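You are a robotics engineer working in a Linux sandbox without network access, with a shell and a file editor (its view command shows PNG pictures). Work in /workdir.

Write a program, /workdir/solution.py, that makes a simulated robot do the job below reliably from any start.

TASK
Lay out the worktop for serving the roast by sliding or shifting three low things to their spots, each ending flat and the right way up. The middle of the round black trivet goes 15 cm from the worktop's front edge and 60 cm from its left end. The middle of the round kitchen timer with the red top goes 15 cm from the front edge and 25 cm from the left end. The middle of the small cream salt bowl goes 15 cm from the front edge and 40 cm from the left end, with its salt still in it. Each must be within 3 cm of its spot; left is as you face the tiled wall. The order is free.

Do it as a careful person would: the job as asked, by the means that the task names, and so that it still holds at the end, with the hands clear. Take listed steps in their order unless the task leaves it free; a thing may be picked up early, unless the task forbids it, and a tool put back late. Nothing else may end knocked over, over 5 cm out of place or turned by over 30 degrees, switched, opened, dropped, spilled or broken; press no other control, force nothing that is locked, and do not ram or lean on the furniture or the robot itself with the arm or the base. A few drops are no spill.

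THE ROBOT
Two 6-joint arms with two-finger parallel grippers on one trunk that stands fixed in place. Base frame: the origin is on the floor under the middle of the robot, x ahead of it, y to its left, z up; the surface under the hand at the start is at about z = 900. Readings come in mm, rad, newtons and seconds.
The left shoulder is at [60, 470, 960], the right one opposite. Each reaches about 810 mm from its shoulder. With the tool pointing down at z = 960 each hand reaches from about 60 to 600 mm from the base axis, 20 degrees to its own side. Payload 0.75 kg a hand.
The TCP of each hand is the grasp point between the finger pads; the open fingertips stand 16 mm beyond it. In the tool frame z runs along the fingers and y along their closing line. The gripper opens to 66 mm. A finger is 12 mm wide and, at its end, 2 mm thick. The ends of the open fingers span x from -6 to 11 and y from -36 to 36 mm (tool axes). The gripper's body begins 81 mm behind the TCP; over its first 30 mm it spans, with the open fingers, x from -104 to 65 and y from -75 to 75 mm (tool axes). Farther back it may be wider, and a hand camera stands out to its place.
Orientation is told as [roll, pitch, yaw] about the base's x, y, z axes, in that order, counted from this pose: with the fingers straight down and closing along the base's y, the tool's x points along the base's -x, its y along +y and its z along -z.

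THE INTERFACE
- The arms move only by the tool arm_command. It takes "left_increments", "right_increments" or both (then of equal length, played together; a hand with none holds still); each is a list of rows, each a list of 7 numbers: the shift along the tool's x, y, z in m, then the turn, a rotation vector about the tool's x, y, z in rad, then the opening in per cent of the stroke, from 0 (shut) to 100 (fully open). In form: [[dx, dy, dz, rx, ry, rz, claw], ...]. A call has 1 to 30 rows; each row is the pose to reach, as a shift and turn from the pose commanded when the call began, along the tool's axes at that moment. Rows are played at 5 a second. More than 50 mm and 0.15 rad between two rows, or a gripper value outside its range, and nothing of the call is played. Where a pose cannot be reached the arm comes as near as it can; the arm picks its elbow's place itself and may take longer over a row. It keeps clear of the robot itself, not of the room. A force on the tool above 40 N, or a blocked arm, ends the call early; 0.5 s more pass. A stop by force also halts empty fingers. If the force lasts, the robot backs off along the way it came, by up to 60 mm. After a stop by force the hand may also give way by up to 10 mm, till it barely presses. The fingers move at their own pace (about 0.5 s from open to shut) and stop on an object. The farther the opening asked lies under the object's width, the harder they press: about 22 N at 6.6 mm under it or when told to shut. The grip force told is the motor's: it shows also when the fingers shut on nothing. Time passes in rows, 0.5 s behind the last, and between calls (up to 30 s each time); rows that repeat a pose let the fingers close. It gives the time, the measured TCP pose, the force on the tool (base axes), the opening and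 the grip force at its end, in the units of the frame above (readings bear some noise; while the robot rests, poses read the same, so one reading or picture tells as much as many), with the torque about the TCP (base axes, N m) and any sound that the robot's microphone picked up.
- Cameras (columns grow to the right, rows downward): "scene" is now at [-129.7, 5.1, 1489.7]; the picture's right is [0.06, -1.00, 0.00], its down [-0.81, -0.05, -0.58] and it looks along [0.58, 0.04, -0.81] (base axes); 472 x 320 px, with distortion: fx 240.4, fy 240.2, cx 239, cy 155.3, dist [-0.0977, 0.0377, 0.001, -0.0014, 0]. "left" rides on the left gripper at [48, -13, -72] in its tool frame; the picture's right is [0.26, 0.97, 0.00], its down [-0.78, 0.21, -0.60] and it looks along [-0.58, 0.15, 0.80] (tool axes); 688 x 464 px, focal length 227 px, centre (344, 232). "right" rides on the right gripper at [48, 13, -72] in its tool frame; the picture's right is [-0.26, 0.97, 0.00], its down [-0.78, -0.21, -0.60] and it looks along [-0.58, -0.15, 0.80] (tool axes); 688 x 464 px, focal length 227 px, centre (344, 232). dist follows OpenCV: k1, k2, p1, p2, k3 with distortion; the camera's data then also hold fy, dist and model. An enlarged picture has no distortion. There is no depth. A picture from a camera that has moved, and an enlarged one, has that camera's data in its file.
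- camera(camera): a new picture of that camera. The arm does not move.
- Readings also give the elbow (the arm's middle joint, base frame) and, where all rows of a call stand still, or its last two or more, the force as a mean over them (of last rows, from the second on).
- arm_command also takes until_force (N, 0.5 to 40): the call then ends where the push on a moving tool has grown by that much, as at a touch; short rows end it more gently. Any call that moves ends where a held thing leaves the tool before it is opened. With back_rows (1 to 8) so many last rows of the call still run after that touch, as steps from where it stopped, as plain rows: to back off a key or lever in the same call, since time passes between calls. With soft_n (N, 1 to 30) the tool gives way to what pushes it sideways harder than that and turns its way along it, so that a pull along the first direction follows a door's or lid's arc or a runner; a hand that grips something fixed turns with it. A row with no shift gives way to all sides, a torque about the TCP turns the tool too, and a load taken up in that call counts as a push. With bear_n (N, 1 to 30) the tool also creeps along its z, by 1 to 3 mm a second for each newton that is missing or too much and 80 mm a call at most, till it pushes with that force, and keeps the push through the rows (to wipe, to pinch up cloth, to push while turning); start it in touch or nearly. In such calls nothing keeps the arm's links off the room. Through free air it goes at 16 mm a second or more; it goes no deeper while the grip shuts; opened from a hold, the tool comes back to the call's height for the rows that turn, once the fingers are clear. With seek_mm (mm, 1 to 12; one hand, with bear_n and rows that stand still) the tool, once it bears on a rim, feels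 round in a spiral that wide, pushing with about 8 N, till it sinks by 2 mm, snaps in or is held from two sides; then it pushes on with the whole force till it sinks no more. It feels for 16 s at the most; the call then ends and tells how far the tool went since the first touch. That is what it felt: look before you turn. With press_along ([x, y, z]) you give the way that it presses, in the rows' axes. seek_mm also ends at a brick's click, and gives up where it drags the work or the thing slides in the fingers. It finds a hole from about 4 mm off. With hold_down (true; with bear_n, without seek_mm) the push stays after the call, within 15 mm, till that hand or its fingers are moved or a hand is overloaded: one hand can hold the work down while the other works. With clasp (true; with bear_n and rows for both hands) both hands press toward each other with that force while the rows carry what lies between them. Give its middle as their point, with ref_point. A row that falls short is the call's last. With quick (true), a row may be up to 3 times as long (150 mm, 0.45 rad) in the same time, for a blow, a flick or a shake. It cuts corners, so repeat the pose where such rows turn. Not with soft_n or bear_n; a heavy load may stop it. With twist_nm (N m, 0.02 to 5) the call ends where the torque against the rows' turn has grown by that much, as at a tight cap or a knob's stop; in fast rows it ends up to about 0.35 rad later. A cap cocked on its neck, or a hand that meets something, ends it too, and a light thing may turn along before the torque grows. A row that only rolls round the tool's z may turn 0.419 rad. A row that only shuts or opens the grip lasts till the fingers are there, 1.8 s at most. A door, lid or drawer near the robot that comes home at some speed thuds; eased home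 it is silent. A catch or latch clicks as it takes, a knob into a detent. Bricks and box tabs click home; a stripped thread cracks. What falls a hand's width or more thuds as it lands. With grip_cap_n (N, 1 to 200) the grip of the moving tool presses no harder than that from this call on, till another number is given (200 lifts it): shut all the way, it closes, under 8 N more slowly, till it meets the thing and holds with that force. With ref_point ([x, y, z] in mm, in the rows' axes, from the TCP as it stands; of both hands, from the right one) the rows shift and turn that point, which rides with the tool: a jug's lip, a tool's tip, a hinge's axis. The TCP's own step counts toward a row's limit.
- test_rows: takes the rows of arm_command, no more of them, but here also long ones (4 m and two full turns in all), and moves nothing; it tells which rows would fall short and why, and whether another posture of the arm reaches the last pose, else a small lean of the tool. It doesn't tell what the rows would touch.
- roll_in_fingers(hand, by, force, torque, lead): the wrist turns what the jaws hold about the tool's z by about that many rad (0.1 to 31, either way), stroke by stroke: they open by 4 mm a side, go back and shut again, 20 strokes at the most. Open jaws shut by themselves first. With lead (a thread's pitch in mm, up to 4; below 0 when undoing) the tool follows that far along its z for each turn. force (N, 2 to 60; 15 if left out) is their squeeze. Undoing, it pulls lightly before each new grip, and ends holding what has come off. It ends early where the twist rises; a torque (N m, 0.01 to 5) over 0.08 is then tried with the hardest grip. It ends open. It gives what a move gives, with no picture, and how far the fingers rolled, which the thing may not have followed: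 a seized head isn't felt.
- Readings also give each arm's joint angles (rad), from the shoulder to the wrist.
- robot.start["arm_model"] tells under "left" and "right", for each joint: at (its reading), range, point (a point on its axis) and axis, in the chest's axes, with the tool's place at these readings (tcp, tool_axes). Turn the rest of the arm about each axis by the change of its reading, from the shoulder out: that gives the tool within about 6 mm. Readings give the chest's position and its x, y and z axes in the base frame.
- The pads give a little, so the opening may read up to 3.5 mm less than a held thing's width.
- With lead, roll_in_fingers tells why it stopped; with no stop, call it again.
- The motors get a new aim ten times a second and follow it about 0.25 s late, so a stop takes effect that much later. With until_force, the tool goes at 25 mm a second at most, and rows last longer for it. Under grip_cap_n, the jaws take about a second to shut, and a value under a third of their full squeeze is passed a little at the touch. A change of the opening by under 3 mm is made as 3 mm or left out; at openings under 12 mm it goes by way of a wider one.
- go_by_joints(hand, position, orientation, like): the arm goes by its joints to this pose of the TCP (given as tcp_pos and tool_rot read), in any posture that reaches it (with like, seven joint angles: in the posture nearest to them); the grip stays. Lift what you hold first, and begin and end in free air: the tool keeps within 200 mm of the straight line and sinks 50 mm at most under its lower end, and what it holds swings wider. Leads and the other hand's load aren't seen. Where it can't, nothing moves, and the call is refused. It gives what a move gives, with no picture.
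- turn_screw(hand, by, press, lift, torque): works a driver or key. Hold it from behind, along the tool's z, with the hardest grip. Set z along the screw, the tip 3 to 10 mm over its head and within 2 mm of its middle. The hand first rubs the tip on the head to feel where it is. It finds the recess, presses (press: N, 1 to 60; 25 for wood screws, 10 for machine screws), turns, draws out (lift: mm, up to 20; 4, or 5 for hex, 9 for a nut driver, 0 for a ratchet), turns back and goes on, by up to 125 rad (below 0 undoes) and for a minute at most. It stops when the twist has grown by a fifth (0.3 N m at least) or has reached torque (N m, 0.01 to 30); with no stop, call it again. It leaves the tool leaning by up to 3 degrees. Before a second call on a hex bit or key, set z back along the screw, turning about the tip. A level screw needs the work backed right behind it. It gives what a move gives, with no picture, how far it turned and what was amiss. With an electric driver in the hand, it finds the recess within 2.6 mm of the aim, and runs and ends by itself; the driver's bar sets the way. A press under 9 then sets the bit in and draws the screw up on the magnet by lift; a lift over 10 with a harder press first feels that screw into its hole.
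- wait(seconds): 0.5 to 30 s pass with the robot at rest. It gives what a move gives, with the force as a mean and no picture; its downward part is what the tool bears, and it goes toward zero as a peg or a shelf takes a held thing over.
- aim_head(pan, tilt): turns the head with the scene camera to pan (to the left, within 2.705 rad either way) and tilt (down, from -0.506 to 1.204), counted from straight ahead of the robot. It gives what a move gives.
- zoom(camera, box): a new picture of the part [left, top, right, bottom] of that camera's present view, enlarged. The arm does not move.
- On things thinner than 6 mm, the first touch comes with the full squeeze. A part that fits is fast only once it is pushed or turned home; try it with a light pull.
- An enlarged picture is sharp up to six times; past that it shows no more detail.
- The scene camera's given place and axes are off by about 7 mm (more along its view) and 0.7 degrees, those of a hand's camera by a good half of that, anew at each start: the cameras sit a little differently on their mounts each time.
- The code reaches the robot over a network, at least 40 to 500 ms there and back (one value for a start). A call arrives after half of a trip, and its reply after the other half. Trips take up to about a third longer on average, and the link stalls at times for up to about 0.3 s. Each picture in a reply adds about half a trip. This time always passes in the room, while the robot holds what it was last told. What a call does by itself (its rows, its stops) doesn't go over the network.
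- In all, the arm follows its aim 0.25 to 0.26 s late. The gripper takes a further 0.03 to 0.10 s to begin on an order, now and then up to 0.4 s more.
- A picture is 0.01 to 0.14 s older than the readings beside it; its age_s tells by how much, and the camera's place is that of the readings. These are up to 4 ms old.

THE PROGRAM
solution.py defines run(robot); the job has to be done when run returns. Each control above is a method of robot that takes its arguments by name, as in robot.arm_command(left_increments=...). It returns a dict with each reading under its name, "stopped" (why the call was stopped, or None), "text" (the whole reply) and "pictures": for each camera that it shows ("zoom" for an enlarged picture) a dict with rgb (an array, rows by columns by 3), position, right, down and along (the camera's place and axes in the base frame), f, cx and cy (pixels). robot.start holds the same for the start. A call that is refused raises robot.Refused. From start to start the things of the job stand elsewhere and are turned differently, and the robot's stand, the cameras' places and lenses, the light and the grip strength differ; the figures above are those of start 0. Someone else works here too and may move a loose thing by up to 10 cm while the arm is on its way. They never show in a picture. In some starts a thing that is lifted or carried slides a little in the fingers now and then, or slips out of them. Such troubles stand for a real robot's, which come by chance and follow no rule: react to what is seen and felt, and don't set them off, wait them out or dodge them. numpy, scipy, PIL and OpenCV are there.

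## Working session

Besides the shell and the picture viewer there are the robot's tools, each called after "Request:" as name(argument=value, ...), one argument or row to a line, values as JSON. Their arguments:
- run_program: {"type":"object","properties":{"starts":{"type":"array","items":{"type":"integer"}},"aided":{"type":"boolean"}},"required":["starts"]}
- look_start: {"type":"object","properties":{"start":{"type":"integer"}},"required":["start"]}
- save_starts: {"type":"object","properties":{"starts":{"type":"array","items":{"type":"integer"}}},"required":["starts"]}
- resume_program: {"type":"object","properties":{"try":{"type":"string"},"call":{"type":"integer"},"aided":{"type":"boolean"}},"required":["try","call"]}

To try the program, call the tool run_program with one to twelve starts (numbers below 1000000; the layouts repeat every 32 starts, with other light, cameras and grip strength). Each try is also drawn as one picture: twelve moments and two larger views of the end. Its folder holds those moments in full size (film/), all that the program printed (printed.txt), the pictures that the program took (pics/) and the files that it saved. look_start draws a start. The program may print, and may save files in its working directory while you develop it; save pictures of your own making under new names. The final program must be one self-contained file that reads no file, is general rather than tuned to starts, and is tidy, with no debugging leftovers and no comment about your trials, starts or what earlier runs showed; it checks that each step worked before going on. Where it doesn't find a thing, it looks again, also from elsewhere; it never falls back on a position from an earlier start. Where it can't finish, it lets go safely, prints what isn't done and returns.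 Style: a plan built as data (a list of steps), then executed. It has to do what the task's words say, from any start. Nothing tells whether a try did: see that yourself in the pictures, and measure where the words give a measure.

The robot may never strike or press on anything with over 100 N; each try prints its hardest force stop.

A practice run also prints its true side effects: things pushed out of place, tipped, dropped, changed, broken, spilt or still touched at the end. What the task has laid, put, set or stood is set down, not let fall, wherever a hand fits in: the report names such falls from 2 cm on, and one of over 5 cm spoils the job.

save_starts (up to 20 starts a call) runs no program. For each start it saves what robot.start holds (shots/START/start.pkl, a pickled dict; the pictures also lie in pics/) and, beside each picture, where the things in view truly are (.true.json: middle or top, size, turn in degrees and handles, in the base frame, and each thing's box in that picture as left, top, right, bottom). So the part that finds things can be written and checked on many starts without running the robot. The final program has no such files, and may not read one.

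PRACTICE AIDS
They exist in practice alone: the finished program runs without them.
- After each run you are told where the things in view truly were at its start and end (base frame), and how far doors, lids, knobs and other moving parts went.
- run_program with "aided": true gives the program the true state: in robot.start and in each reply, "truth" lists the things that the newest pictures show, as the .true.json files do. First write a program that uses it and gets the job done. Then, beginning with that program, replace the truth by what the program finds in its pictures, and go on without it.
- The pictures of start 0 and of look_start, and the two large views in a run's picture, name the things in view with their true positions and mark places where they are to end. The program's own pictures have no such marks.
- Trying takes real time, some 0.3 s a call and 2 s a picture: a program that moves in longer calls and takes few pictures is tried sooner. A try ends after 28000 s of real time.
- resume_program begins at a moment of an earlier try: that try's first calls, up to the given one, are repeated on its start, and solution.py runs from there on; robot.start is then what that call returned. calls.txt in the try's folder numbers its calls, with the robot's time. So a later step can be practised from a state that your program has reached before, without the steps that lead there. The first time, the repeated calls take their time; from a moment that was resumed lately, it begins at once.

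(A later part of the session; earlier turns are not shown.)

Request:
run_program(
  starts=[7,14,19,20,21,22,23,8],
  aided=true,
)

```text
start 7: the program ran to its end; ended at 166 s after 145 calls; force stops 0; side effects: none; picture: runs/011_start7/film.png
truly, at the start (base frame, mm): kitchen timer middle [334.0, -30.0, 917.0], turned 117.0 degrees; salt bowl middle [385.0, -146.0, 920.0], turned 17.0 degrees; trivet middle [352.0, -348.0, 909.0], turned 109.0 degrees; dial middle [334.0, -30.0, 948.0], turned to 0.0 degrees (shut 0.0, open 355.0); red potato middle [563.0, 85.0, 939.0], turned -45.0 degrees; bay leaf middle [575.0, -165.0, 905.0], turned -86.0 degrees; herb dish middle [590.0, -165.0, 909.0], turned -90.0 degrees; bay leaf middle [604.0, -165.0, 905.0], turned -95.0 degrees; heat dial middle [536.0, -505.0, 972.0], turned to -60.0 degrees (shut -60.0, open 60.0); red potato middle [578.0, 182.0, 939.0], turned -61.0 degrees; top drawer unit drawer middle [462.0, 62.0, 779.0], slid to 0.0 (shut 0.0, open 475.0); red potato middle [638.0, 90.0, 941.0], turned 16.0 degrees; timer key middle [545.0, -569.0, 963.0], slid to -0.0 (shut 0.0, open 2.0); red potato middle [641.0, 171.0, 936.0], turned -72.0 degrees; wooden board middle [625.0, 215.0, 911.0], turned -87.0 degrees; garlic bulb middle [560.0, 335.0, 948.0], turned -90.0 degrees
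truly, at the end (base frame, mm): kitchen timer middle [384.0, 147.0, 917.0], turned 120.0 degrees; salt bowl middle [379.0, -3.0, 920.0], turned 16.0 degrees; trivet middle [381.0, -202.0, 909.0], turned 107.0 degrees; heat dial middle [536.0, -505.0, 972.0], turned to -60.0 degrees (shut -60.0, open 60.0); timer key middle [545.0, -569.0, 963.0], slid to -0.0 (shut 0.0, open 2.0); clear key middle [545.0, -608.0, 963.0], slid to -0.0 (shut 0.0, open 2.0); garlic bulb middle [560.0, 335.0, 948.0], turned -90.0 degrees; dial middle [384.0, 147.0, 948.0], turned to 0.0 degrees (shut 0.0, open 355.0); slow cooker pot middle [700.0, -550.0, 1036.0], turned -90.0 degrees
truly, parts that move: dial turns from 0 (shut) to 355 (open) degrees: 0 at the start, 0 to 0 on the way, 0 at the end; heat dial turns from -60 (shut) to 60 (open) degrees: -60 at the start, -60 to -60 on the way, -60 at the end; top drawer unit drawer slides from 0 (shut) to 475 (open) mm: 0 at the start, 0 to 0 on the way, 0 at the end; timer key slides from 0 (shut) to 2 (open) mm: -0 at the start, -0 to -0 on the way, -0 at the end; clear key slides from 0 (shut) to 2 (open) mm: -0 at the start, -0 to -0 on the way, -0 at the end; second drawer unit drawer slides from 0 (shut) to 475 (open) mm: 0 at the start, 0 to 0 on the way, 0 at the end; left pantry cupboard door turns from 0 (shut) to 108 (open) degrees: 0 at the start, 0 to 0 on the way, 0 at the end
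Done: the timer is 4 mm from its spot.
Done: the salt bowl is 3 mm from its spot.
Done: the trivet is 2 mm from its spot.

start 14: the program ran to its end; ended at 154 s after 143 calls; force stops 0; side effects: none; picture: runs/011_start14/film.png
truly, at the start (base frame, mm): kitchen timer middle [380.0, -18.0, 917.0], turned -154.0 degrees; salt bowl middle [494.0, -170.0, 920.0], turned -136.0 degrees; trivet middle [409.0, -445.0, 909.0], turned -129.0 degrees; dial middle [380.0, -18.0, 948.0], turned to 0.0 degrees (shut 0.0, open 355.0); garlic bulb middle [610.0, 285.0, 948.0], turned -90.0 degrees; bay leaf middle [625.0, -215.0, 905.0], turned -86.0 degrees; herb dish middle [640.0, -215.0, 909.0], turned -90.0 degrees
truly, at the end (base frame, mm): kitchen timer middle [426.0, 95.0, 917.0], turned -156.0 degrees; salt bowl middle [433.0, -50.0, 920.0], turned -140.0 degrees; trivet middle [430.0, -250.0, 909.0], turned -131.0 degrees; heat dial middle [585.0, -555.0, 972.0], turned to -60.0 degrees (shut -60.0, open 60.0); timer key middle [595.0, -619.0, 963.0], slid to -0.0 (shut 0.0, open 2.0); clear key middle [595.0, -658.0, 963.0], slid to -0.0 (shut 0.0, open 2.0); garlic bulb middle [610.0, 285.0, 948.0], turned -90.0 degrees
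truly, parts that move: dial turns from 0 (shut) to 355 (open) degrees: 0 at the start, 0 to 0 on the way, 0 at the end; heat dial turns from -60 (shut) to 60 (open) degrees: -60 at the start, -60 to -60 on the way, -60 at the end; timer key slides from 0 (shut) to 2 (open) mm: -0 at the start, -0 to -0 on the way, -0 at the end; clear key slides from 0 (shut) to 2 (open) mm: -0 at the start, -0 to -0 on the way, -0 at the end; top drawer unit drawer slides from 0 (shut) to 475 (open) mm: 0 at the start, 0 to 0 on the way, 0 at the end; second drawer unit drawer slides from 0 (shut) to 475 (open) mm: 0 at the start, 0 to 0 on the way, 0 at the end; left pantry cupboard door turns from 0 (shut) to 108 (open) degrees: 0 at the start, 0 to 0 on the way, 0 at the end
Looking again: the trivet is not where it should be.
Done: the timer is 4 mm from its spot.
Done: the salt bowl is 3 mm from its spot.
Done: the trivet is 1 mm from its spot.

start 19: the program ran to its end; ended at 215 s after 195 calls; force stops 0; side effects: none; picture: runs/011_start19/film.png
truly, at the start (base frame, mm): kitchen timer middle [353.0, 113.0, 917.0], turned 116.0 degrees; salt bowl middle [413.0, -75.0, 920.0], turned -34.0 degrees; trivet middle [389.0, -278.0, 909.0], turned -99.0 degrees; dial middle [353.0, 113.0, 948.0], turned to 0.0 degrees (shut 0.0, open 355.0); bay leaf middle [575.0, -115.0, 905.0], turned -86.0 degrees; red potato middle [563.0, 135.0, 939.0], turned -45.0 degrees; herb dish middle [590.0, -115.0, 909.0], turned -90.0 degrees; bay leaf middle [604.0, -115.0, 905.0], turned -95.0 degrees; red potato middle [578.0, 232.0, 939.0], turned -61.0 degrees; top drawer unit drawer middle [462.0, 112.0, 779.0], slid to 0.0 (shut 0.0, open 475.0); red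 potato middle [638.0, 140.0, 941.0], turned 16.0 degrees; red potato middle [641.0, 221.0, 936.0], turned -72.0 degrees; garlic bulb middle [560.0, 385.0, 948.0], turned -90.0 degrees; heat dial middle [535.0, -455.0, 972.0], turned to -60.0 degrees (shut -60.0, open 60.0); wooden board middle [625.0, 265.0, 911.0], turned -87.0 degrees
truly, at the end (base frame, mm): kitchen timer middle [383.0, 198.0, 917.0], turned 134.0 degrees; salt bowl middle [379.0, 46.0, 920.0], turned -31.0 degrees; trivet middle [382.0, -149.0, 909.0], turned -97.0 degrees; heat dial middle [535.0, -455.0, 972.0], turned to -60.0 degrees (shut -60.0, open 60.0); timer key middle [545.0, -519.0, 963.0], slid to -0.0 (shut 0.0, open 2.0); clear key middle [545.0, -558.0, 963.0], slid to -0.0 (shut 0.0, open 2.0); dial middle [383.0, 198.0, 948.0], turned to 0.0 degrees (shut 0.0, open 355.0); garlic bulb middle [560.0, 385.0, 948.0], turned -90.0 degrees; red potato middle [578.0, 232.0, 939.0], turned -61.0 degrees
truly, parts that move: dial turns from 0 (shut) to 355 (open) degrees: 0 at the start, 0 to 0 on the way, 0 at the end; top drawer unit drawer slides from 0 (shut) to 475 (open) mm: 0 at the start, 0 to 0 on the way, 0 at the end; heat dial turns from -60 (shut) to 60 (open) degrees: -60 at the start, -60 to -60 on the way, -60 at the end; timer key slides from 0 (shut) to 2 (open) mm: -0 at the start, -0 to -0 on the way, -0 at the end; clear key slides from 0 (shut) to 2 (open) mm: -0 at the start, -0 to -0 on the way, -0 at the end; second drawer unit drawer slides from 0 (shut) to 475 (open) mm: 0 at the start, 0 to 0 on the way, 0 at the end; left pantry cupboard door turns from 0 (shut) to 108 (open) degrees: 0 at the start, 0 to 0 on the way, 0 at the end
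Looking again: the timer is not before the fingers.
Done: the timer is 3 mm from its spot.
Done: the salt bowl is 4 mm from its spot.
Done: the trivet is 2 mm from its spot.

start 20: the program ran to its end; ended at 212 s after 228 calls; force stops 0; side effects: none; picture: runs/011_start20/film.png
truly, at the start (base frame, mm): kitchen timer middle [360.0, 204.0, 917.0], turned -144.0 degrees; salt bowl middle [362.0, 11.0, 920.0], turned -63.0 degrees; trivet middle [361.0, -257.0, 909.0], turned 68.0 degrees; dial middle [360.0, 204.0, 948.0], turned to 0.0 degrees (shut 0.0, open 355.0); red potato middle [563.0, 235.0, 939.0], turned -45.0 degrees; red potato middle [578.0, 332.0, 939.0], turned -61.0 degrees; red potato middle [638.0, 240.0, 941.0], turned 16.0 degrees; top drawer unit drawer middle [462.0, 212.0, 779.0], slid to 0.0 (shut 0.0, open 475.0); red potato middle [641.0, 321.0, 936.0], turned -72.0 degrees; bay leaf middle [575.0, -15.0, 905.0], turned -86.0 degrees; wooden board middle [625.0, 365.0, 911.0], turned -87.0 degrees; garlic bulb middle [560.0, 485.0, 948.0], turned -90.0 degrees; herb dish middle [590.0, -15.0, 909.0], turned -90.0 degrees; bay leaf middle [604.0, -15.0, 905.0], turned -95.0 degrees; carrot middle [630.0, 410.0, 938.0], turned -6.0 degrees; red potato middle [708.0, 240.0, 940.0], turned -11.0 degrees
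truly, at the end (base frame, mm): kitchen timer middle [383.0, 299.0, 917.0], turned -133.0 degrees; salt bowl middle [379.0, 147.0, 920.0], turned -69.0 degrees; trivet middle [380.0, -48.0, 909.0], turned 69.0 degrees; dial middle [383.0, 299.0, 948.0], turned to 0.0 degrees (shut 0.0, open 355.0); clear key middle [545.0, -458.0, 963.0], slid to -0.0 (shut 0.0, open 2.0); timer key middle [545.0, -419.0, 963.0], slid to -0.0 (shut 0.0, open 2.0); heat dial middle [536.0, -355.0, 972.0], turned to -60.0 degrees (shut -60.0, open 60.0); garlic bulb middle [560.0, 485.0, 948.0], turned -90.0 degrees; red potato middle [578.0, 332.0, 939.0], turned -61.0 degrees; red potato middle [563.0, 235.0, 939.0], turned -45.0 degrees; wooden board middle [625.0, 365.0, 911.0], turned -87.0 degrees; carrot middle [630.0, 410.0, 938.0], turned -6.0 degrees
truly, parts that move: dial turns from 0 (shut) to 355 (open) degrees: 0 at the start, 0 to 0 on the way, 0 at the end; top drawer unit drawer slides from 0 (shut) to 475 (open) mm: 0 at the start, 0 to 0 on the way, 0 at the end; heat dial turns from -60 (shut) to 60 (open) degrees: -60 at the start, -60 to -60 on the way, -60 at the end; timer key slides from 0 (shut) to 2 (open) mm: -0 at the start, -0 to -0 on the way, -0 at the end; clear key slides from 0 (shut) to 2 (open) mm: -0 at the start, -0 to -0 on the way, -0 at the end; second drawer unit drawer slides from 0 (shut) to 475 (open) mm: 0 at the start, 0 to 0 on the way, 0 at the end; left pantry cupboard door turns from 0 (shut) to 108 (open) degrees: 0 at the start, 0 to 0 on the way, 0 at the end
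Looking again: the timer is not before the fingers.
Done: the timer is 4 mm from its spot.
Done: the salt bowl is 3 mm from its spot.
Done: the trivet is 3 mm from its spot.

start 21: the program ran to its end; ended at 126 s after 138 calls; force stops 0; side effects: none; picture: runs/011_start21/film.png
truly, at the start (base frame, mm): kitchen timer middle [315.0, 261.0, 917.0], turned 61.0 degrees; salt bowl middle [445.0, 37.0, 920.0], turned -49.0 degrees; trivet middle [370.0, -182.0, 909.0], turned -112.0 degrees; dial middle [315.0, 261.0, 948.0], turned to 0.0 degrees (shut 0.0, open 355.0); red potato middle [563.0, 235.0, 939.0], turned -45.0 degrees; red potato middle [578.0, 332.0, 939.0], turned -61.0 degrees; top drawer unit drawer middle [462.0, 212.0, 779.0], slid to 0.0 (shut 0.0, open 475.0); bay leaf middle [575.0, -15.0, 905.0], turned -86.0 degrees; red potato middle [638.0, 240.0, 941.0], turned 16.0 degrees; herb dish middle [590.0, -15.0, 909.0], turned -90.0 degrees; heat dial middle [536.0, -355.0, 972.0], turned to -60.0 degrees (shut -60.0, open 60.0); bay leaf middle [604.0, -15.0, 905.0], turned -95.0 degrees; red potato middle [641.0, 321.0, 936.0], turned -72.0 degrees; wooden board middle [625.0, 365.0, 911.0], turned -87.0 degrees; garlic bulb middle [560.0, 485.0, 948.0], turned -90.0 degrees; red potato middle [708.0, 240.0, 940.0], turned -11.0 degrees
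truly, at the end (base frame, mm): kitchen timer middle [374.0, 294.0, 917.0], turned 58.0 degrees; salt bowl middle [380.0, 150.0, 920.0], turned -54.0 degrees; trivet middle [381.0, -49.0, 909.0], turned -114.0 degrees; dial middle [374.0, 294.0, 948.0], turned to 0.1 degrees (shut 0.0, open 355.0); clear key middle [545.0, -458.0, 963.0], slid to -0.0 (shut 0.0, open 2.0); timer key middle [545.0, -419.0, 963.0], slid to -0.0 (shut 0.0, open 2.0); garlic bulb middle [560.0, 485.0, 948.0], turned -90.0 degrees; heat dial middle [536.0, -355.0, 972.0], turned to -60.0 degrees (shut -60.0, open 60.0); red potato middle [578.0, 332.0, 939.0], turned -61.0 degrees; red potato middle [563.0, 235.0, 939.0], turned -45.0 degrees; wooden board middle [625.0, 365.0, 911.0], turned -87.0 degrees; carrot middle [630.0, 410.0, 938.0], turned -6.0 degrees; onion middle [680.0, 480.0, 961.0], turned -90.0 degrees; red potato middle [641.0, 321.0, 936.0], turned -72.0 degrees
truly, parts that move: dial turns from 0 (shut) to 355 (open) degrees: 0 at the start, 0 to 0.1 on the way, 0.1 at the end; top drawer unit drawer slides from 0 (shut) to 475 (open) mm: 0 at the start, 0 to 0 on the way, 0 at the end; heat dial turns from -60 (shut) to 60 (open) degrees: -60 at the start, -60 to -60 on the way, -60 at the end; clear key slides from 0 (shut) to 2 (open) mm: -0 at the start, -0 to -0 on the way, -0 at the end; timer key slides from 0 (shut) to 2 (open) mm: -0 at the start, -0 to -0 on the way, -0 at the end; second drawer unit drawer slides from 0 (shut) to 475 (open) mm: 0 at the start, 0 to 0 on the way, 0 at the end; left pantry cupboard door turns from 0 (shut) to 108 (open) degrees: 0 at the start, 0 to 0 on the way, 0 at the end
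Done: the timer is 9 mm from its spot.
Done: the salt bowl is 1 mm from its spot.
Done: the trivet is 1 mm from its spot.

start 22: the program ran to its end; ended at 218 s after 167 calls; force stops 0; side effects: none; picture: runs/011_start22/film.png
truly, at the start (base frame, mm): kitchen timer middle [378.0, 193.0, 917.0], turned 172.0 degrees; salt bowl middle [348.0, 45.0, 920.0], turned 50.0 degrees; trivet middle [385.0, -220.0, 909.0], turned 1.0 degrees; dial middle [378.0, 193.0, 948.0], turned to 0.0 degrees (shut 0.0, open 355.0); red potato middle [563.0, 235.0, 939.0], turned -45.0 degrees; bay leaf middle [575.0, -15.0, 905.0], turned -86.0 degrees; herb dish middle [590.0, -15.0, 909.0], turned -90.0 degrees; red potato middle [578.0, 332.0, 939.0], turned -61.0 degrees; bay leaf middle [604.0, -15.0, 905.0], turned -95.0 degrees; top drawer unit drawer middle [462.0, 212.0, 779.0], slid to 0.0 (shut 0.0, open 475.0); red potato middle [638.0, 240.0, 941.0], turned 16.0 degrees; heat dial middle [535.0, -355.0, 972.0], turned to -60.0 degrees (shut -60.0, open 60.0); red potato middle [641.0, 321.0, 936.0], turned -72.0 degrees; wooden board middle [625.0, 365.0, 911.0], turned -87.0 degrees; garlic bulb middle [560.0, 485.0, 948.0], turned -90.0 degrees
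truly, at the end (base frame, mm): kitchen timer middle [379.0, 300.0, 917.0], turned -163.0 degrees; salt bowl middle [380.0, 149.0, 920.0], turned 48.0 degrees; trivet middle [379.0, -48.0, 909.0], turned 4.0 degrees; dial middle [379.0, 300.0, 948.0], turned to 0.0 degrees (shut 0.0, open 355.0); clear key middle [545.0, -458.0, 963.0], slid to -0.0 (shut 0.0, open 2.0); timer key middle [545.0, -419.0, 963.0], slid to -0.0 (shut 0.0, open 2.0); garlic bulb middle [560.0, 485.0, 948.0], turned -90.0 degrees; heat dial middle [535.0, -355.0, 972.0], turned to -60.0 degrees (shut -60.0, open 60.0); red potato middle [578.0, 332.0, 939.0], turned -61.0 degrees; red potato middle [563.0, 235.0, 939.0], turned -45.0 degrees; wooden board middle [625.0, 365.0, 911.0], turned -87.0 degrees; carrot middle [630.0, 410.0, 938.0], turned -6.0 degrees
truly, parts that move: dial turns from 0 (shut) to 355 (open) degrees: 0 at the start, 0 to 0 on the way, 0 at the end; top drawer unit drawer slides from 0 (shut) to 475 (open) mm: 0 at the start, 0 to 0 on the way, 0 at the end; heat dial turns from -60 (shut) to 60 (open) degrees: -60 at the start, -60 to -60 on the way, -60 at the end; timer key slides from 0 (shut) to 2 (open) mm: -0 at the start, -0 to -0 on the way, -0 at the end; clear key slides from 0 (shut) to 2 (open) mm: -0 at the start, -0 to -0 on the way, -0 at the end; second drawer unit drawer slides from 0 (shut) to 475 (open) mm: 0 at the start, 0 to 0 on the way, 0 at the end; left pantry cupboard door turns from 0 (shut) to 108 (open) degrees: 0 at the start, 0 to 0 on the way, 0 at the end
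Looking again: the timer is not before the fingers.
Done: the timer is 2 mm from its spot.
Done: the salt bowl is 2 mm from its spot.
Done: the trivet is 1 mm from its spot.

start 23: the program ran to its end; ended at 156 s after 172 calls; force stops 0; side effects: none; picture: runs/011_start23/film.png
truly, at the start (base frame, mm): kitchen timer middle [431.0, 86.0, 917.0], turned -84.0 degrees; salt bowl middle [488.0, -65.0, 920.0], turned -126.0 degrees; trivet middle [385.0, -398.0, 909.0], turned 171.0 degrees; dial middle [431.0, 86.0, 948.0], turned to 0.0 degrees (shut 0.0, open 355.0); red potato middle [613.0, 135.0, 939.0], turned -45.0 degrees; bay leaf middle [625.0, -115.0, 905.0], turned -86.0 degrees; herb dish middle [640.0, -115.0, 909.0], turned -90.0 degrees; top drawer unit drawer middle [512.0, 112.0, 779.0], slid to 0.0 (shut 0.0, open 475.0); bay leaf middle [654.0, -115.0, 905.0], turned -95.0 degrees; red potato middle [628.0, 232.0, 939.0], turned -61.0 degrees; heat dial middle [586.0, -455.0, 972.0], turned to -60.0 degrees (shut -60.0, open 60.0); red potato middle [688.0, 140.0, 941.0], turned 16.0 degrees
truly, at the end (base frame, mm): kitchen timer middle [429.0, 206.0, 917.0], turned -65.0 degrees; salt bowl middle [432.0, 46.0, 920.0], turned -127.0 degrees; trivet middle [430.0, -150.0, 909.0], turned 174.0 degrees; heat dial middle [586.0, -455.0, 972.0], turned to -60.0 degrees (shut -60.0, open 60.0); dial middle [429.0, 206.0, 948.0], turned to 0.1 degrees (shut 0.0, open 355.0); timer key middle [595.0, -519.0, 963.0], slid to -0.0 (shut 0.0, open 2.0); clear key middle [595.0, -558.0, 963.0], slid to -0.0 (shut 0.0, open 2.0); garlic bulb middle [610.0, 385.0, 948.0], turned -90.0 degrees
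truly, parts that move: dial turns from 0 (shut) to 355 (open) degrees: 0 at the start, 0 to 0.1 on the way, 0.1 at the end; top drawer unit drawer slides from 0 (shut) to 475 (open) mm: 0 at the start, 0 to 0 on the way, 0 at the end; heat dial turns from -60 (shut) to 60 (open) degrees: -60 at the start, -60 to -60 on the way, -60 at the end; timer key slides from 0 (shut) to 2 (open) mm: -0 at the start, -0 to -0 on the way, -0 at the end; clear key slides from 0 (shut) to 2 (open) mm: -0 at the start, -0 to -0 on the way, -0 at the end; second drawer unit drawer slides from 0 (shut) to 475 (open) mm: 0 at the start, 0 to 0 on the way, 0 at the end; right pantry cupboard door turns from 0 (shut) to 108 (open) degrees: 0 at the start, 0 to 0 on the way, 0 at the end; left pantry cupboard door turns from 0 (shut) to 108 (open) degrees: 0 at the start, 0 to 0 on the way, 0 at the end
Done: the timer is 7 mm from its spot.
Done: the salt bowl is 5 mm from its spot.
Done: the trivet is 0 mm from its spot.

start 8: the program ran to its end; ended at 149 s after 146 calls; force stops 0; side effects: none; picture: runs/011_start8/film.png
truly, at the start (base frame, mm): kitchen timer middle [403.0, 119.0, 917.0], turned 107.0 degrees; salt bowl middle [401.0, -1.0, 920.0], turned -171.0 degrees; trivet middle [355.0, -268.0, 909.0], turned -99.0 degrees; dial middle [403.0, 119.0, 948.0], turned to 0.0 degrees (shut 0.0, open 355.0); red potato middle [563.0, 235.0, 939.0], turned -45.0 degrees; bay leaf middle [575.0, -15.0, 905.0], turned -86.0 degrees; herb dish middle [590.0, -15.0, 909.0], turned -90.0 degrees; top drawer unit drawer middle [462.0, 212.0, 779.0], slid to 0.0 (shut 0.0, open 475.0); heat dial middle [535.0, -355.0, 972.0], turned to -60.0 degrees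 (shut -60.0, open 60.0); bay leaf middle [604.0, -15.0, 905.0], turned -95.0 degrees; red potato middle [578.0, 332.0, 939.0], turned -61.0 degrees; red potato middle [638.0, 240.0, 941.0], turned 16.0 degrees; timer key middle [545.0, -419.0, 963.0], slid to -0.0 (shut 0.0, open 2.0)
truly, at the end (base frame, mm): kitchen timer middle [471.0, 97.0, 917.0], turned 108.0 degrees; salt bowl middle [380.0, 152.0, 920.0], turned -179.0 degrees; trivet middle [380.0, -49.0, 909.0], turned -100.0 degrees; clear key middle [545.0, -458.0, 963.0], slid to -0.0 (shut 0.0, open 2.0); timer key middle [545.0, -419.0, 963.0], slid to -0.0 (shut 0.0, open 2.0); garlic bulb middle [560.0, 485.0, 948.0], turned -90.0 degrees; heat dial middle [535.0, -355.0, 972.0], turned to -60.0 degrees (shut -60.0, open 60.0); red potato middle [578.0, 332.0, 939.0], turned -61.0 degrees; red potato middle [563.0, 235.0, 939.0], turned -45.0 degrees; wooden board middle [625.0, 365.0, 911.0], turned -87.0 degrees; carrot middle [630.0, 410.0, 938.0], turned -6.0 degrees
truly, parts that move: dial turns from 0 (shut) to 355 (open) degrees: 0 at the start, 0 to 0.1 on the way, 0.1 at the end; top drawer unit drawer slides from 0 (shut) to 475 (open) mm: 0 at the start, 0 to 0 on the way, 0 at the end; heat dial turns from -60 (shut) to 60 (open) degrees: -60 at the start, -60 to -60 on the way, -60 at the end; timer key slides from 0 (shut) to 2 (open) mm: -0 at the start, -0 to -0 on the way, -0 at the end; clear key slides from 0 (shut) to 2 (open) mm: -0 at the start, -0 to -0 on the way, -0 at the end; second drawer unit drawer slides from 0 (shut) to 475 (open) mm: 0 at the start, 0 to 0 on the way, 0 at the end; left pantry cupboard door turns from 0 (shut) to 108 (open) degrees: 0 at the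 start, 0 to 0 on the way, 0 at the end
Could not slide: there is no free way for the timer.
Could not slide: there is no free way for the timer.
Could not slide: there is no free way for the timer.
Not done: the timer is 224 mm from its spot.
Done: the salt bowl is 2 mm from its spot.
Done: the trivet is 0 mm from its spot.
```

```bash
cd /workdir && ls && wc -l src/* && cat src/a_head.py src/b0_view.py
```

```text
build.sh
calfit.py
core.py
data.py
ev1.py
ev2.py
ev3.py
ev4.py
ev5.py
ev6.py
fric.py
fric2.py
lib0.py
pics
plantest.py
prof.py
res.py
runs
sheet.py
shots
show.py
solution.py
src
start0
tr.py
trace.py
vis.py
   73 src/a_head.py
   52 src/b0_view.py
  101 src/b1_find.py
  102 src/b2_top.py
   45 src/b3_cal.py
  179 src/c_arm.py
  160 src/d_plan.py
  300 src/e_job.py
   74 src/x_aided.py
   32 src/x_log.py
 1118 total
"""Slide the timer, the salt bowl and the trivet to their spots on the worktop.

The head camera measures the worktop's edges and finds the things.  A thing is
pushed in straight strokes, cradled between two spread fingers, and is never
lifted.  Lengths are in mm and angles in degrees, in the robot's base frame.
"""
import heapq
import itertools
import math
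from dataclasses import dataclass
from functools import cached_property

import cv2
import numpy as np
from scipy import ndimage, optimize
from scipy.spatial.transform import Rotation

TOP = 900.0          # height of the worktop
TOLERANCE = 30.0     # what the task allows
CLOSE_ENOUGH = 16.0  # what is aimed for


@dataclass(frozen=True)
class Thing:
    name: str
    radius: float
    height: float
    gap: float      # finger opening that cradles it
    skim: float     # height of the fingertips over the worktop while pushing
    contact: float  # height at which the fingers meet it
    leans: tuple    # forward leans of the fingers, the best first
    rolls: tuple    # sideways leans that still let both fingers meet it
    slews: tuple    # angles between the hand's heading and the stroke


TIMER = Thing("timer", 31.0, 62.0, 50.0, 8.0, 16.0,
              (27, 20, 35, 10, 43), (0, -8, 8, -16, 16), (0, -12, 12, -22, 22, -30, 30))
BOWL = Thing("salt bowl", 41.5, 41.0, 54.0, 9.0, 39.0,
             (12, 20, 3, 30, 40), (0, -8, 8, -16, 16), (0, -10, 10, -19, 19, -27, 27))
TRIVET = Thing("trivet", 90.0, 18.0, 66.0, 5.0, 14.0,
               (15, 6, 24, -5, 33, -15), (0,), (0, -6, 6, -12, 12, -17, 17))
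THINGS = (TIMER, BOWL, TRIVET)

# Where the middles go: (from the front edge, from the left end).
SPOTS = {TIMER: (150.0, 250.0), BOWL: (150.0, 400.0), TRIVET: (150.0, 600.0)}


class Trouble(Exception):
    """A step did not work as planned."""


def unit(v):
    return v / np.linalg.norm(v, axis=-1, keepdims=True)


def heading(degrees):
    a = np.radians(degrees)
    return np.stack([np.cos(a), np.sin(a)], -1)


def bearing(v):
    return np.degrees(np.arctan2(v[..., 1], v[..., 0]))


def wrapped(degrees):
    return (degrees + 180.0) % 360.0 - 180.0


def at_height(xy, z):
    xy = np.asarray(xy, float)
    return np.concatenate([xy, np.broadcast_to(z, xy.shape[:-1])[..., None]], -1)


# ------------------------------------------------------------------- pictures

class View:
    """A picture with its camera.  mount: the camera's shift and turn from where it is told."""

    def __init__(self, picture, mount=(0.0,) * 6):
        self.picture = picture
        self.rgb = picture["rgb"].astype(np.float32)
        self.position, self.axes = self.pose(mount)
        self.focal = np.array([picture["f"], picture.get("fy", picture["f"])])
        self.centre = np.array([picture["cx"], picture["cy"]])
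        self.dist = picture.get("dist", np.zeros(5))
        self.size = np.array(self.rgb.shape[1::-1])

    def pose(self, mount):
        told = np.array([self.picture[k] for k in ("right", "down", "along")], float)
        turn = Rotation.from_rotvec(mount[3:], degrees=True).as_matrix()
        return self.picture["position"] + mount[:3] @ told, turn @ told

    def project(self, points):
        """Pixel positions of points; those behind the camera land far outside."""
        local = (points - self.position) @ self.axes.T
        x, y = np.moveaxis(local[..., :2] / np.maximum(local[..., 2:], 1.0), -1, 0)
        k1, k2, p1, p2, k3 = self.dist
        r = np.minimum(x * x + y * y, 3.0)
        gain = 1 + r * (k1 + r * (k2 + r * k3))
        bent = np.stack([x * gain + 2 * p1 * x * y + p2 * (r + 2 * x * x),
                         y * gain + 2 * p2 * x * y + p1 * (r + 2 * y * y)], -1)
        return bent * self.focal + self.centre

    def read(self, image, pixels):
        """Values of an image of this view at pixel positions; NaN outside it."""
        where = np.moveaxis(pixels[..., ::-1] - 0.5, -1, 0)
        return ndimage.map_coordinates(image, where, order=1, cval=np.nan)

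    def sample(self, image, xy, z):
        return self.read(image, self.project(at_height(xy, z)))

    @cached_property
    def lightness(self):
        """Logarithmic, so that differences do not depend on the light."""
        return np.log(self.rgb.mean(2) + 8)

    @cached_property
    def whiteness(self):
        return np.log(self.rgb.min(2) + 25)

    @cached_property
    def redness(self):
        return 4 * (self.rgb[..., 0] - self.rgb[..., 1:].max(2)) / (self.rgb.sum(2) + 60)
```

```bash
cd /workdir && cat src/c_arm.py src/d_plan.py
```

```text
# ------------------------------------------------------------------- the arms

TOOL_DOWN = np.diag([-1.0, 1.0, -1.0])
FULL_GAP = 66.0
HOVER = 85.0  # how far over its working height the hand travels
SLACK = np.array([0.7, 1.9, 1.1])  # friction: how far the aim turns back before waist, shoulder, elbow do
CUBE = lattice(*[(-1.0, 1.0)] * 3)
PARKED = {"left": (260.0, 480.0, 1110.0), "right": (260.0, -520.0, 1110.0)}


def tool_axes(angles):
    """Tool axes (as columns) for rows of (heading, forward lean, sideways lean)."""
    angles = np.asarray(angles, float) * (1, -1, 1)
    return Rotation.from_euler("ZYX", angles, degrees=True).as_matrix() @ TOOL_DOWN


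def leading_edges(gap):
    """Tip and root of the edge with which each finger pushes, in tool axes."""
    return np.array([[(-6, s * gap / 2, 16), (-27, s * (gap / 2 + 10), -48)] for s in (-1, 1)])


def hand_outline(gap):
    """Points on the fingers, the gripper's body and its camera, in tool axes."""
    points = []
    for side, k in itertools.product((-1, 1), np.linspace(0, 1, 7)):
        for x, out in itertools.product((-6 - 21 * k, 6 + 32 * k), (0, 3 + 21 * k)):
            points.append((x, side * (gap / 2 + out), 16 - 60 * k))
    points += itertools.product((38, 60), (-25, 0, 25), (-60, -84))
    points += itertools.product((-35, 35), (-76, -38, 0, 38, 76), (-66, -100))
    points += itertools.product((-104, 65), (-30, 30), (-85, -130))
    points += itertools.product((-35, 35), (-35, 35), (-230,))
    return np.array(points, float)


class Arm:
    """One arm: what it can reach, and moves that are checked against the readings."""

    def __init__(self, body, side):
        self.body, self.side = body, side
        model = body.readings["arm_model"][side]
        joints = np.array(model["point"])
        chest = np.array(body.readings["chest position"])
        self.shoulder = chest + joints[1]
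        self.upper = np.linalg.norm(joints[3] - joints[1])
        self.fore = np.linalg.norm(joints[5] - joints[3])
        self.hand = np.linalg.norm(model["tcp"] - joints[5])
        self.bend_limit, self.twist_limit = np.degrees([model["range"][5][1], model["range"][6][1]])
        self.gap = FULL_GAP
        self.lead = np.zeros(3)  # how far each joint's aim is ahead of it, within its slack

    @property
    def tcp(self):
        return np.array(self.body.readings[self.side + "_tcp_pos"])

    @property
    def axes(self):
        turn = Rotation.from_euler("xyz", self.body.readings[self.side + "_tool_rot"])
        return turn.as_matrix() @ TOOL_DOWN

    @property
    def upward_force(self):
        return self.body.readings[self.side + "_wrist_force"][2]

    @property
    def wrist(self):
        return self.tcp - self.hand * self.axes[:, 2]

    def elbow(self, wrist):
        """Where the elbow is when the wrist is at these points."""
        span = wrist - self.shoulder
        length = np.linalg.norm(span, axis=-1, keepdims=True)
        along = span / length
        up = unit((0, 0, 1) - along * along[..., 2:])
        ahead = (length ** 2 + self.upper ** 2 - self.fore ** 2) / (2 * length)
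        return self.shoulder + along * ahead + up * np.sqrt(np.maximum(self.upper ** 2 - ahead ** 2, 0))

    def reaches(self, tcp, axes):
        """Which of these poses lie well inside the range of the joints."""
        fingers = axes[..., 2]
        wrist = tcp - self.hand * fingers
        span, forearm = wrist - self.shoulder, unit(wrist - self.elbow(wrist))
        bend = np.degrees(np.arccos((forearm * fingers).sum(-1)))
        hinge = unit(np.cross(forearm, fingers))
        twist = np.degrees(np.arccos(np.clip((hinge * axes[..., 1]).sum(-1), -1, 1)))
        swing = np.abs(wrapped(bearing(axes[..., 1]) - 90 - bearing(span)))
        return ((np.linalg.norm(span, axis=-1) < self.upper + self.fore - 20)
                & (np.linalg.norm(span[..., :2], axis=-1) > 170)
                & (bend > 20) & (bend < self.bend_limit - 6)
                & (np.maximum(twist, swing) < self.twist_limit - 12))

    def hides(self, view, points):
        """The share of these points that this arm may cover in a picture."""
        mask = np.zeros(view.rgb.shape[:2], np.uint8)
        outline = hand_outline(self.gap)
        for part in (outline[:, 2] > -70, (outline[:, 2] < -55) & (outline[:, 0] > -50), outline[:, 2] < -80):
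            pixels = view.project(self.tcp + outline[part] @ self.axes.T)
            cv2.fillConvexPoly(mask, cv2.convexHull(pixels.astype(np.int32)), 1)
        for a, b in itertools.pairwise((self.shoulder, self.elbow(self.wrist), self.wrist)):
            pixels = view.project(np.vstack([a + 40 * CUBE, b + 40 * CUBE]))
            cv2.fillConvexPoly(mask, cv2.convexHull(pixels.astype(np.int32)), 1)
        return float(np.nan_to_num(view.read(mask.astype(float), view.project(points)), nan=1.0).mean())

    def _state(self, tcp, axes):
        """The wrist's place and the tool's angles, with the heading that the wrist can take."""
        wrist = tcp - self.hand * axes[:, 2]
        angles = Rotation.from_matrix(axes @ TOOL_DOWN).as_euler("ZYX", degrees=True) * (1, -1, 1)
        outward = bearing(wrist - self.shoulder)
        angles[0] = outward + wrapped(angles[0] - outward)
        return np.concatenate([wrist, angles])

    def _joints(self, wrist):
        """Angles of waist, shoulder and elbow that put the wrist here, with their axes and pivots."""
        elbow = self.elbow(wrist)
        outward = at_height(unit((wrist - self.shoulder)[:2]), 0.0)
        hinge = np.cross((0, 0, 1), outward)
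        upper, fore = (math.atan2(link @ outward, link[2]) for link in (elbow - self.shoulder, wrist - elbow))
        angles = np.degrees([math.atan2(outward[1], outward[0]), upper, fore - upper])
        return angles, np.array([(0, 0, 1), hinge, hinge]), np.array([self.shoulder, self.shoulder, elbow])

    def _play(self, states, **options):
        """One call through these states; tells why it stopped.  Joints that turn back get their slack added."""
        here, frame = self.tcp, self.axes
        before = self._joints(self.wrist)[0]
        after, hinges, pivots = self._joints(states[-1, :3])
        last_bit = (after - self._joints(states[-2, :3])[0]) * len(states) if len(states) > 1 else after - before
        way = np.sign(last_bit) * (np.abs(last_bit) > 0.1)
        extra = np.where(way, way * SLACK / 2 - self.lead, 0)
        rows = []
        for k, state in enumerate(states):
            aim = tool_axes(state[3:])
            tcp = state[:3] + self.hand * aim[:, 2]
            lead = np.radians(extra) * (1 if len(states) < 6 else (k + 1) / len(states))
            shift = frame.T @ (tcp + lead @ np.cross(hinges, tcp - pivots) - here) / 1000
            spin = Rotation.from_matrix(frame.T @ Rotation.from_rotvec(lead @ hinges).as_matrix() @ aim)
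            rows.append([*shift.tolist(), *spin.as_rotvec().tolist(), 100 * self.gap / FULL_GAP])
        stopped = self.body.call("arm_command", **{self.side + "_increments": rows}, **options)["stopped"]
        now = self._joints(self.wrist)[0]
        lead = np.clip(self.lead + extra + after - now, -SLACK / 2, SLACK / 2)
        self.lead = np.zeros(3) if stopped else np.where((now - before) * way > 0.15, way * SLACK / 2, lead)
        return stopped

    def move(self, tcp, axes, step=6.0):
        """Head for a pose, with the wrist on a straight line, in rows of this length."""
        first, last = self._state(self.tcp, self.axes), self._state(tcp, axes)
        turn = np.radians(np.abs(last - first)[3:].sum())
        way = max(np.linalg.norm(tcp - self.tcp), np.linalg.norm((last - first)[:3]))
        count = max(1, math.ceil(way / step), math.ceil(turn / 0.1))
        if count < 6:
            count = max(count, math.ceil(way / 10), math.ceil(turn / 0.04))
        states = np.linspace(first, last, count + 1)[1:]
        for part in np.array_split(states, math.ceil(count / 26)):
            if self._play(part):
                raise Trouble(f"the {self.side} arm met with resistance")

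    def touch_down(self, depth):
        """Sink slowly till the fingertips touch something, and tell the TCP's height there."""
        sink = np.arange(2, depth, 2.0)[:, None] * (0, 0, -1, 0, 0, 0)
        if not self._play(self._state(self.tcp, self.axes) + sink, until_force=5):
            raise Trouble("the fingers did not find the worktop")
        return self.tcp[2]

    def go(self, tcp, axes, within, step=28.0):
        """Go to a pose through free air, and correct what the soft joints leave."""
        for _ in range(4):
            self.move(tcp, axes, step)
            if np.linalg.norm(self.tcp - tcp) < within:
                return
        if np.linalg.norm(self.tcp - tcp) > within + 8:
            raise Trouble(f"the {self.side} arm did not get where it was sent")

    def park(self):
        """Rise clear of the things, then leave the head camera's view."""
        home = np.array(PARKED[self.side])
        if self.tcp[2] < TOP + HOVER + 10:
            self.go(at_height(self.tcp[:2], TOP + HOVER + 25), self.axes, within=15.0, step=15.0)
        if np.linalg.norm(self.tcp - home) > 40:
            self.go(home, tool_axes((0, 0, 0)), within=30.0)


# ------------------------------------------------------------ planning strokes

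RUN_UP = 15.0      # gap between fingers and thing when the hand comes down
MIN_CLEAR = 5.0    # least distance that is kept from everything else
GOOD_CLEAR = 25.0  # distance that is kept where there is room
FRONT_STRIP = 275.0  # the back of a worktop holds tall things that may be hard to see
CLUTTER_HEIGHT = 55.0
VIA_REACHES = (40, 70, 110, 160, 220)


@dataclass
class Stroke:
    thing: Thing
    arm: Arm
    start: np.ndarray   # the thing's middle before and after
    end: np.ndarray
    axes: np.ndarray    # the tool's axes
    offset: np.ndarray  # the TCP, from the cradled thing's foot
    facing: np.ndarray  # the way that the cradle opens
    spread: float       # the angle from there to either finger's push
    back: float         # how far short of the thing the hand comes down
    cost: float

    @property
    def way(self):
        return unit(self.end - self.start)

    def tcp(self, middle, back=0.0, up=0.0):
        return at_height(middle - back * self.facing, TOP + up) + self.offset


def cradles(thing, axes):
    """Offset, facing and spread (see Stroke) for each of these hand poses."""
    edges = np.einsum("nij,fej->nfei", axes, leading_edges(thing.gap))
    tips, roots = edges[:, :, 0], edges[:, :, 1]
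    lift = thing.skim - (axes[:, 2] @ hand_outline(thing.gap).T).min(1)
    share = (thing.contact - lift[:, None] - tips[..., 2]) / (roots - tips)[..., 2]
    touch = (tips + np.clip(share, 0, 1)[..., None] * (roots - tips))[..., :2]
    chord = touch[:, 1] - touch[:, 0]
    facing = unit(chord)[:, ::-1] * (1, -1)
    spread = np.arcsin(np.linalg.norm(chord, axis=1) / 2 / thing.radius)
    middle = touch.mean(1) + thing.radius * np.cos(spread)[:, None] * facing
    return at_height(-middle, lift), facing, np.degrees(spread)


def least_cost(start, end):
    """What a stroke costs at best."""
    length = np.linalg.norm(end - start)
    return 1 + length / 500 if length else 0.0


class Planner:
    """Chooses arm, hand pose and way for pushing one thing past everything else."""

    def __init__(self, arms, worktop, places, thing, failures):
        self.arms, self.worktop, self.thing, self.failures = arms, worktop, thing, failures
        self.others = {other: xy for other, xy in places.items() if other is not thing}
        self.start = places[thing]
        self.outline = hand_outline(thing.gap)
        self.styles = np.array(list(itertools.product(thing.slews, thing.leans, thing.rolls)), float)
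        rank = np.array([thing.leans.index(lean) for lean in self.styles[:, 1]])
        askew = np.abs(bearing(cradles(thing, tool_axes(self.styles))[1])) / max(thing.slews)
        cost = 0.8 * askew ** 2 + 0.07 * rank + 0.015 * np.abs(self.styles[:, 2])
        self.styles, self.style_cost = self.styles[askew < 1.05], cost[askew < 1.05]

    def clearance(self, points):
        """How far these points are from the other things and from the clutter."""
        xy, height = points[..., :2], points[..., 2] - TOP
        clear = np.maximum(self.worktop.clutter_distance(xy), height - CLUTTER_HEIGHT)
        for other, place in self.others.items():
            beside = np.linalg.norm(xy - place, axis=-1) - other.radius
            clear = np.minimum(clear, np.maximum(beside, height - other.height))
        return clear

    def intrusion(self, xy):
        """How far these points reach beyond the front strip and the thing's own footprint."""
        beside = np.linalg.norm(xy - self.start, axis=-1) - self.thing.radius
        return np.minimum(self.worktop.depth(xy) - FRONT_STRIP, beside).clip(0)

    def path_clearance(self, start, end):
        """The room that the pushed thing has, beyond what it lacks where it stands."""
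        path = np.linspace(start, end, 25)
        clear = np.minimum(self.clearance(at_height(path, TOP)), self.worktop.inside(path))
        clear -= self.thing.radius
        allowed = np.minimum(clear[0] - 2 + 0.15 * np.linalg.norm(path - start, axis=1), GOOD_CLEAR)
        return float(np.min(np.where(clear >= allowed, GOOD_CLEAR, clear)))

    def run_ups(self, hands, facings):
        """How far each hand has to stand back to come down clear of the thing."""
        ahead = np.einsum("npi,ni->np", hands[..., :2], facings)
        reach = (self.thing.radius + RUN_UP) ** 2 - (hands[..., :2] ** 2).sum(-1) + ahead ** 2
        low = (hands[..., 2] < self.thing.height + 10) & (reach > 0)
        return np.where(low, ahead + np.sqrt(np.abs(reach)), RUN_UP).max(1)

    def doubt(self, arm, start, axes):
        """Extra cost of hand poses like those that have failed at this place."""
        cost = np.zeros(len(axes))
        for failed in self.failures:
            if failed.arm is arm and np.linalg.norm(failed.start - start) < 15:
                cost += np.exp(-np.linalg.norm(axes - failed.axes, axis=(1, 2)) / 0.5)
        return cost

    def stroke(self, start, end):
        """The best straight stroke between two places, or None."""
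        length = np.linalg.norm(end - start)
        room = self.path_clearance(start, end)
        if length < 3 or room < MIN_CLEAR:
            return None
        axes = tool_axes(self.styles + (bearing(end - start), 0, 0))
        offsets, facings, spreads = cradles(self.thing, axes)
        hands = np.einsum("nij,pj->npi", axes, self.outline) + offsets[:, None]
        backs = self.run_ups(hands, facings)
        line = np.tile(np.linspace(start, end, 2 + int(length / 20)), (len(axes), 1, 1))
        paths = at_height(np.hstack([(start - backs[:, None] * facings)[:, None], line]), TOP)
        ends = (paths[:, [0, -1]] + offsets[:, None]).swapaxes(0, 1)
        best = None
        for arm in self.arms:
            usable = np.flatnonzero(arm.reaches(np.concatenate([ends, ends + (0, 0, HOVER)]), axes).all(0))
            if not len(usable):
                continue
            swept = hands[usable, None] + paths[usable, :, None]
            clear = np.minimum(self.clearance(swept).min((1, 2)), room)
            cost = (least_cost(start, end) + self.style_cost[usable] + self.doubt(arm, start, axes[usable])
                    + 3 * np.clip(1 - clear / GOOD_CLEAR, 0, 1) ** 2
                    + self.intrusion(swept[..., :2]).max((1, 2)) / 15)
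            cost[clear < MIN_CLEAR] = np.inf
            if cost.min() < (best.cost if best else np.inf):
                k = usable[cost.argmin()]
                best = Stroke(self.thing, arm, start, end, axes[k], offsets[k],
                              facings[k], spreads[k], backs[k], cost.min())
        return best

    def route(self, goal):
        """The cheapest list of strokes to the goal that a best-first search finds; empty if none."""
        best, best_cost = [], math.inf
        queue, visited, order = [], set(), itertools.count()

        def branch(strokes, here):
            turns = np.arange(0, 360, 30 if strokes else 10) + bearing(goal - here)
            vias = [here + reach * heading(turn) for reach in VIA_REACHES for turn in turns]
            for end in [goal] + [via for via in vias if np.linalg.norm(via - goal) > 35]:
                bound = sum(s.cost for s in strokes) + least_cost(here, end) + least_cost(end, goal)
                heapq.heappush(queue, (bound, next(order), strokes, here, end))

        branch([], self.start)
        while queue and queue[0][0] < best_cost and len(visited) < 150:
            _, _, strokes, here, end = heapq.heappop(queue)
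            cell = tuple(end // 20)
            stroke = None if strokes and cell in visited and end is not goal else self.stroke(here, end)
            if not stroke:
                continue
            strokes = strokes + [stroke]
            if end is not goal:
                visited.add(cell)
                branch(strokes, end)
            elif sum(s.cost for s in strokes) < best_cost:
                best, best_cost = strokes, sum(s.cost for s in strokes)
        return best
```

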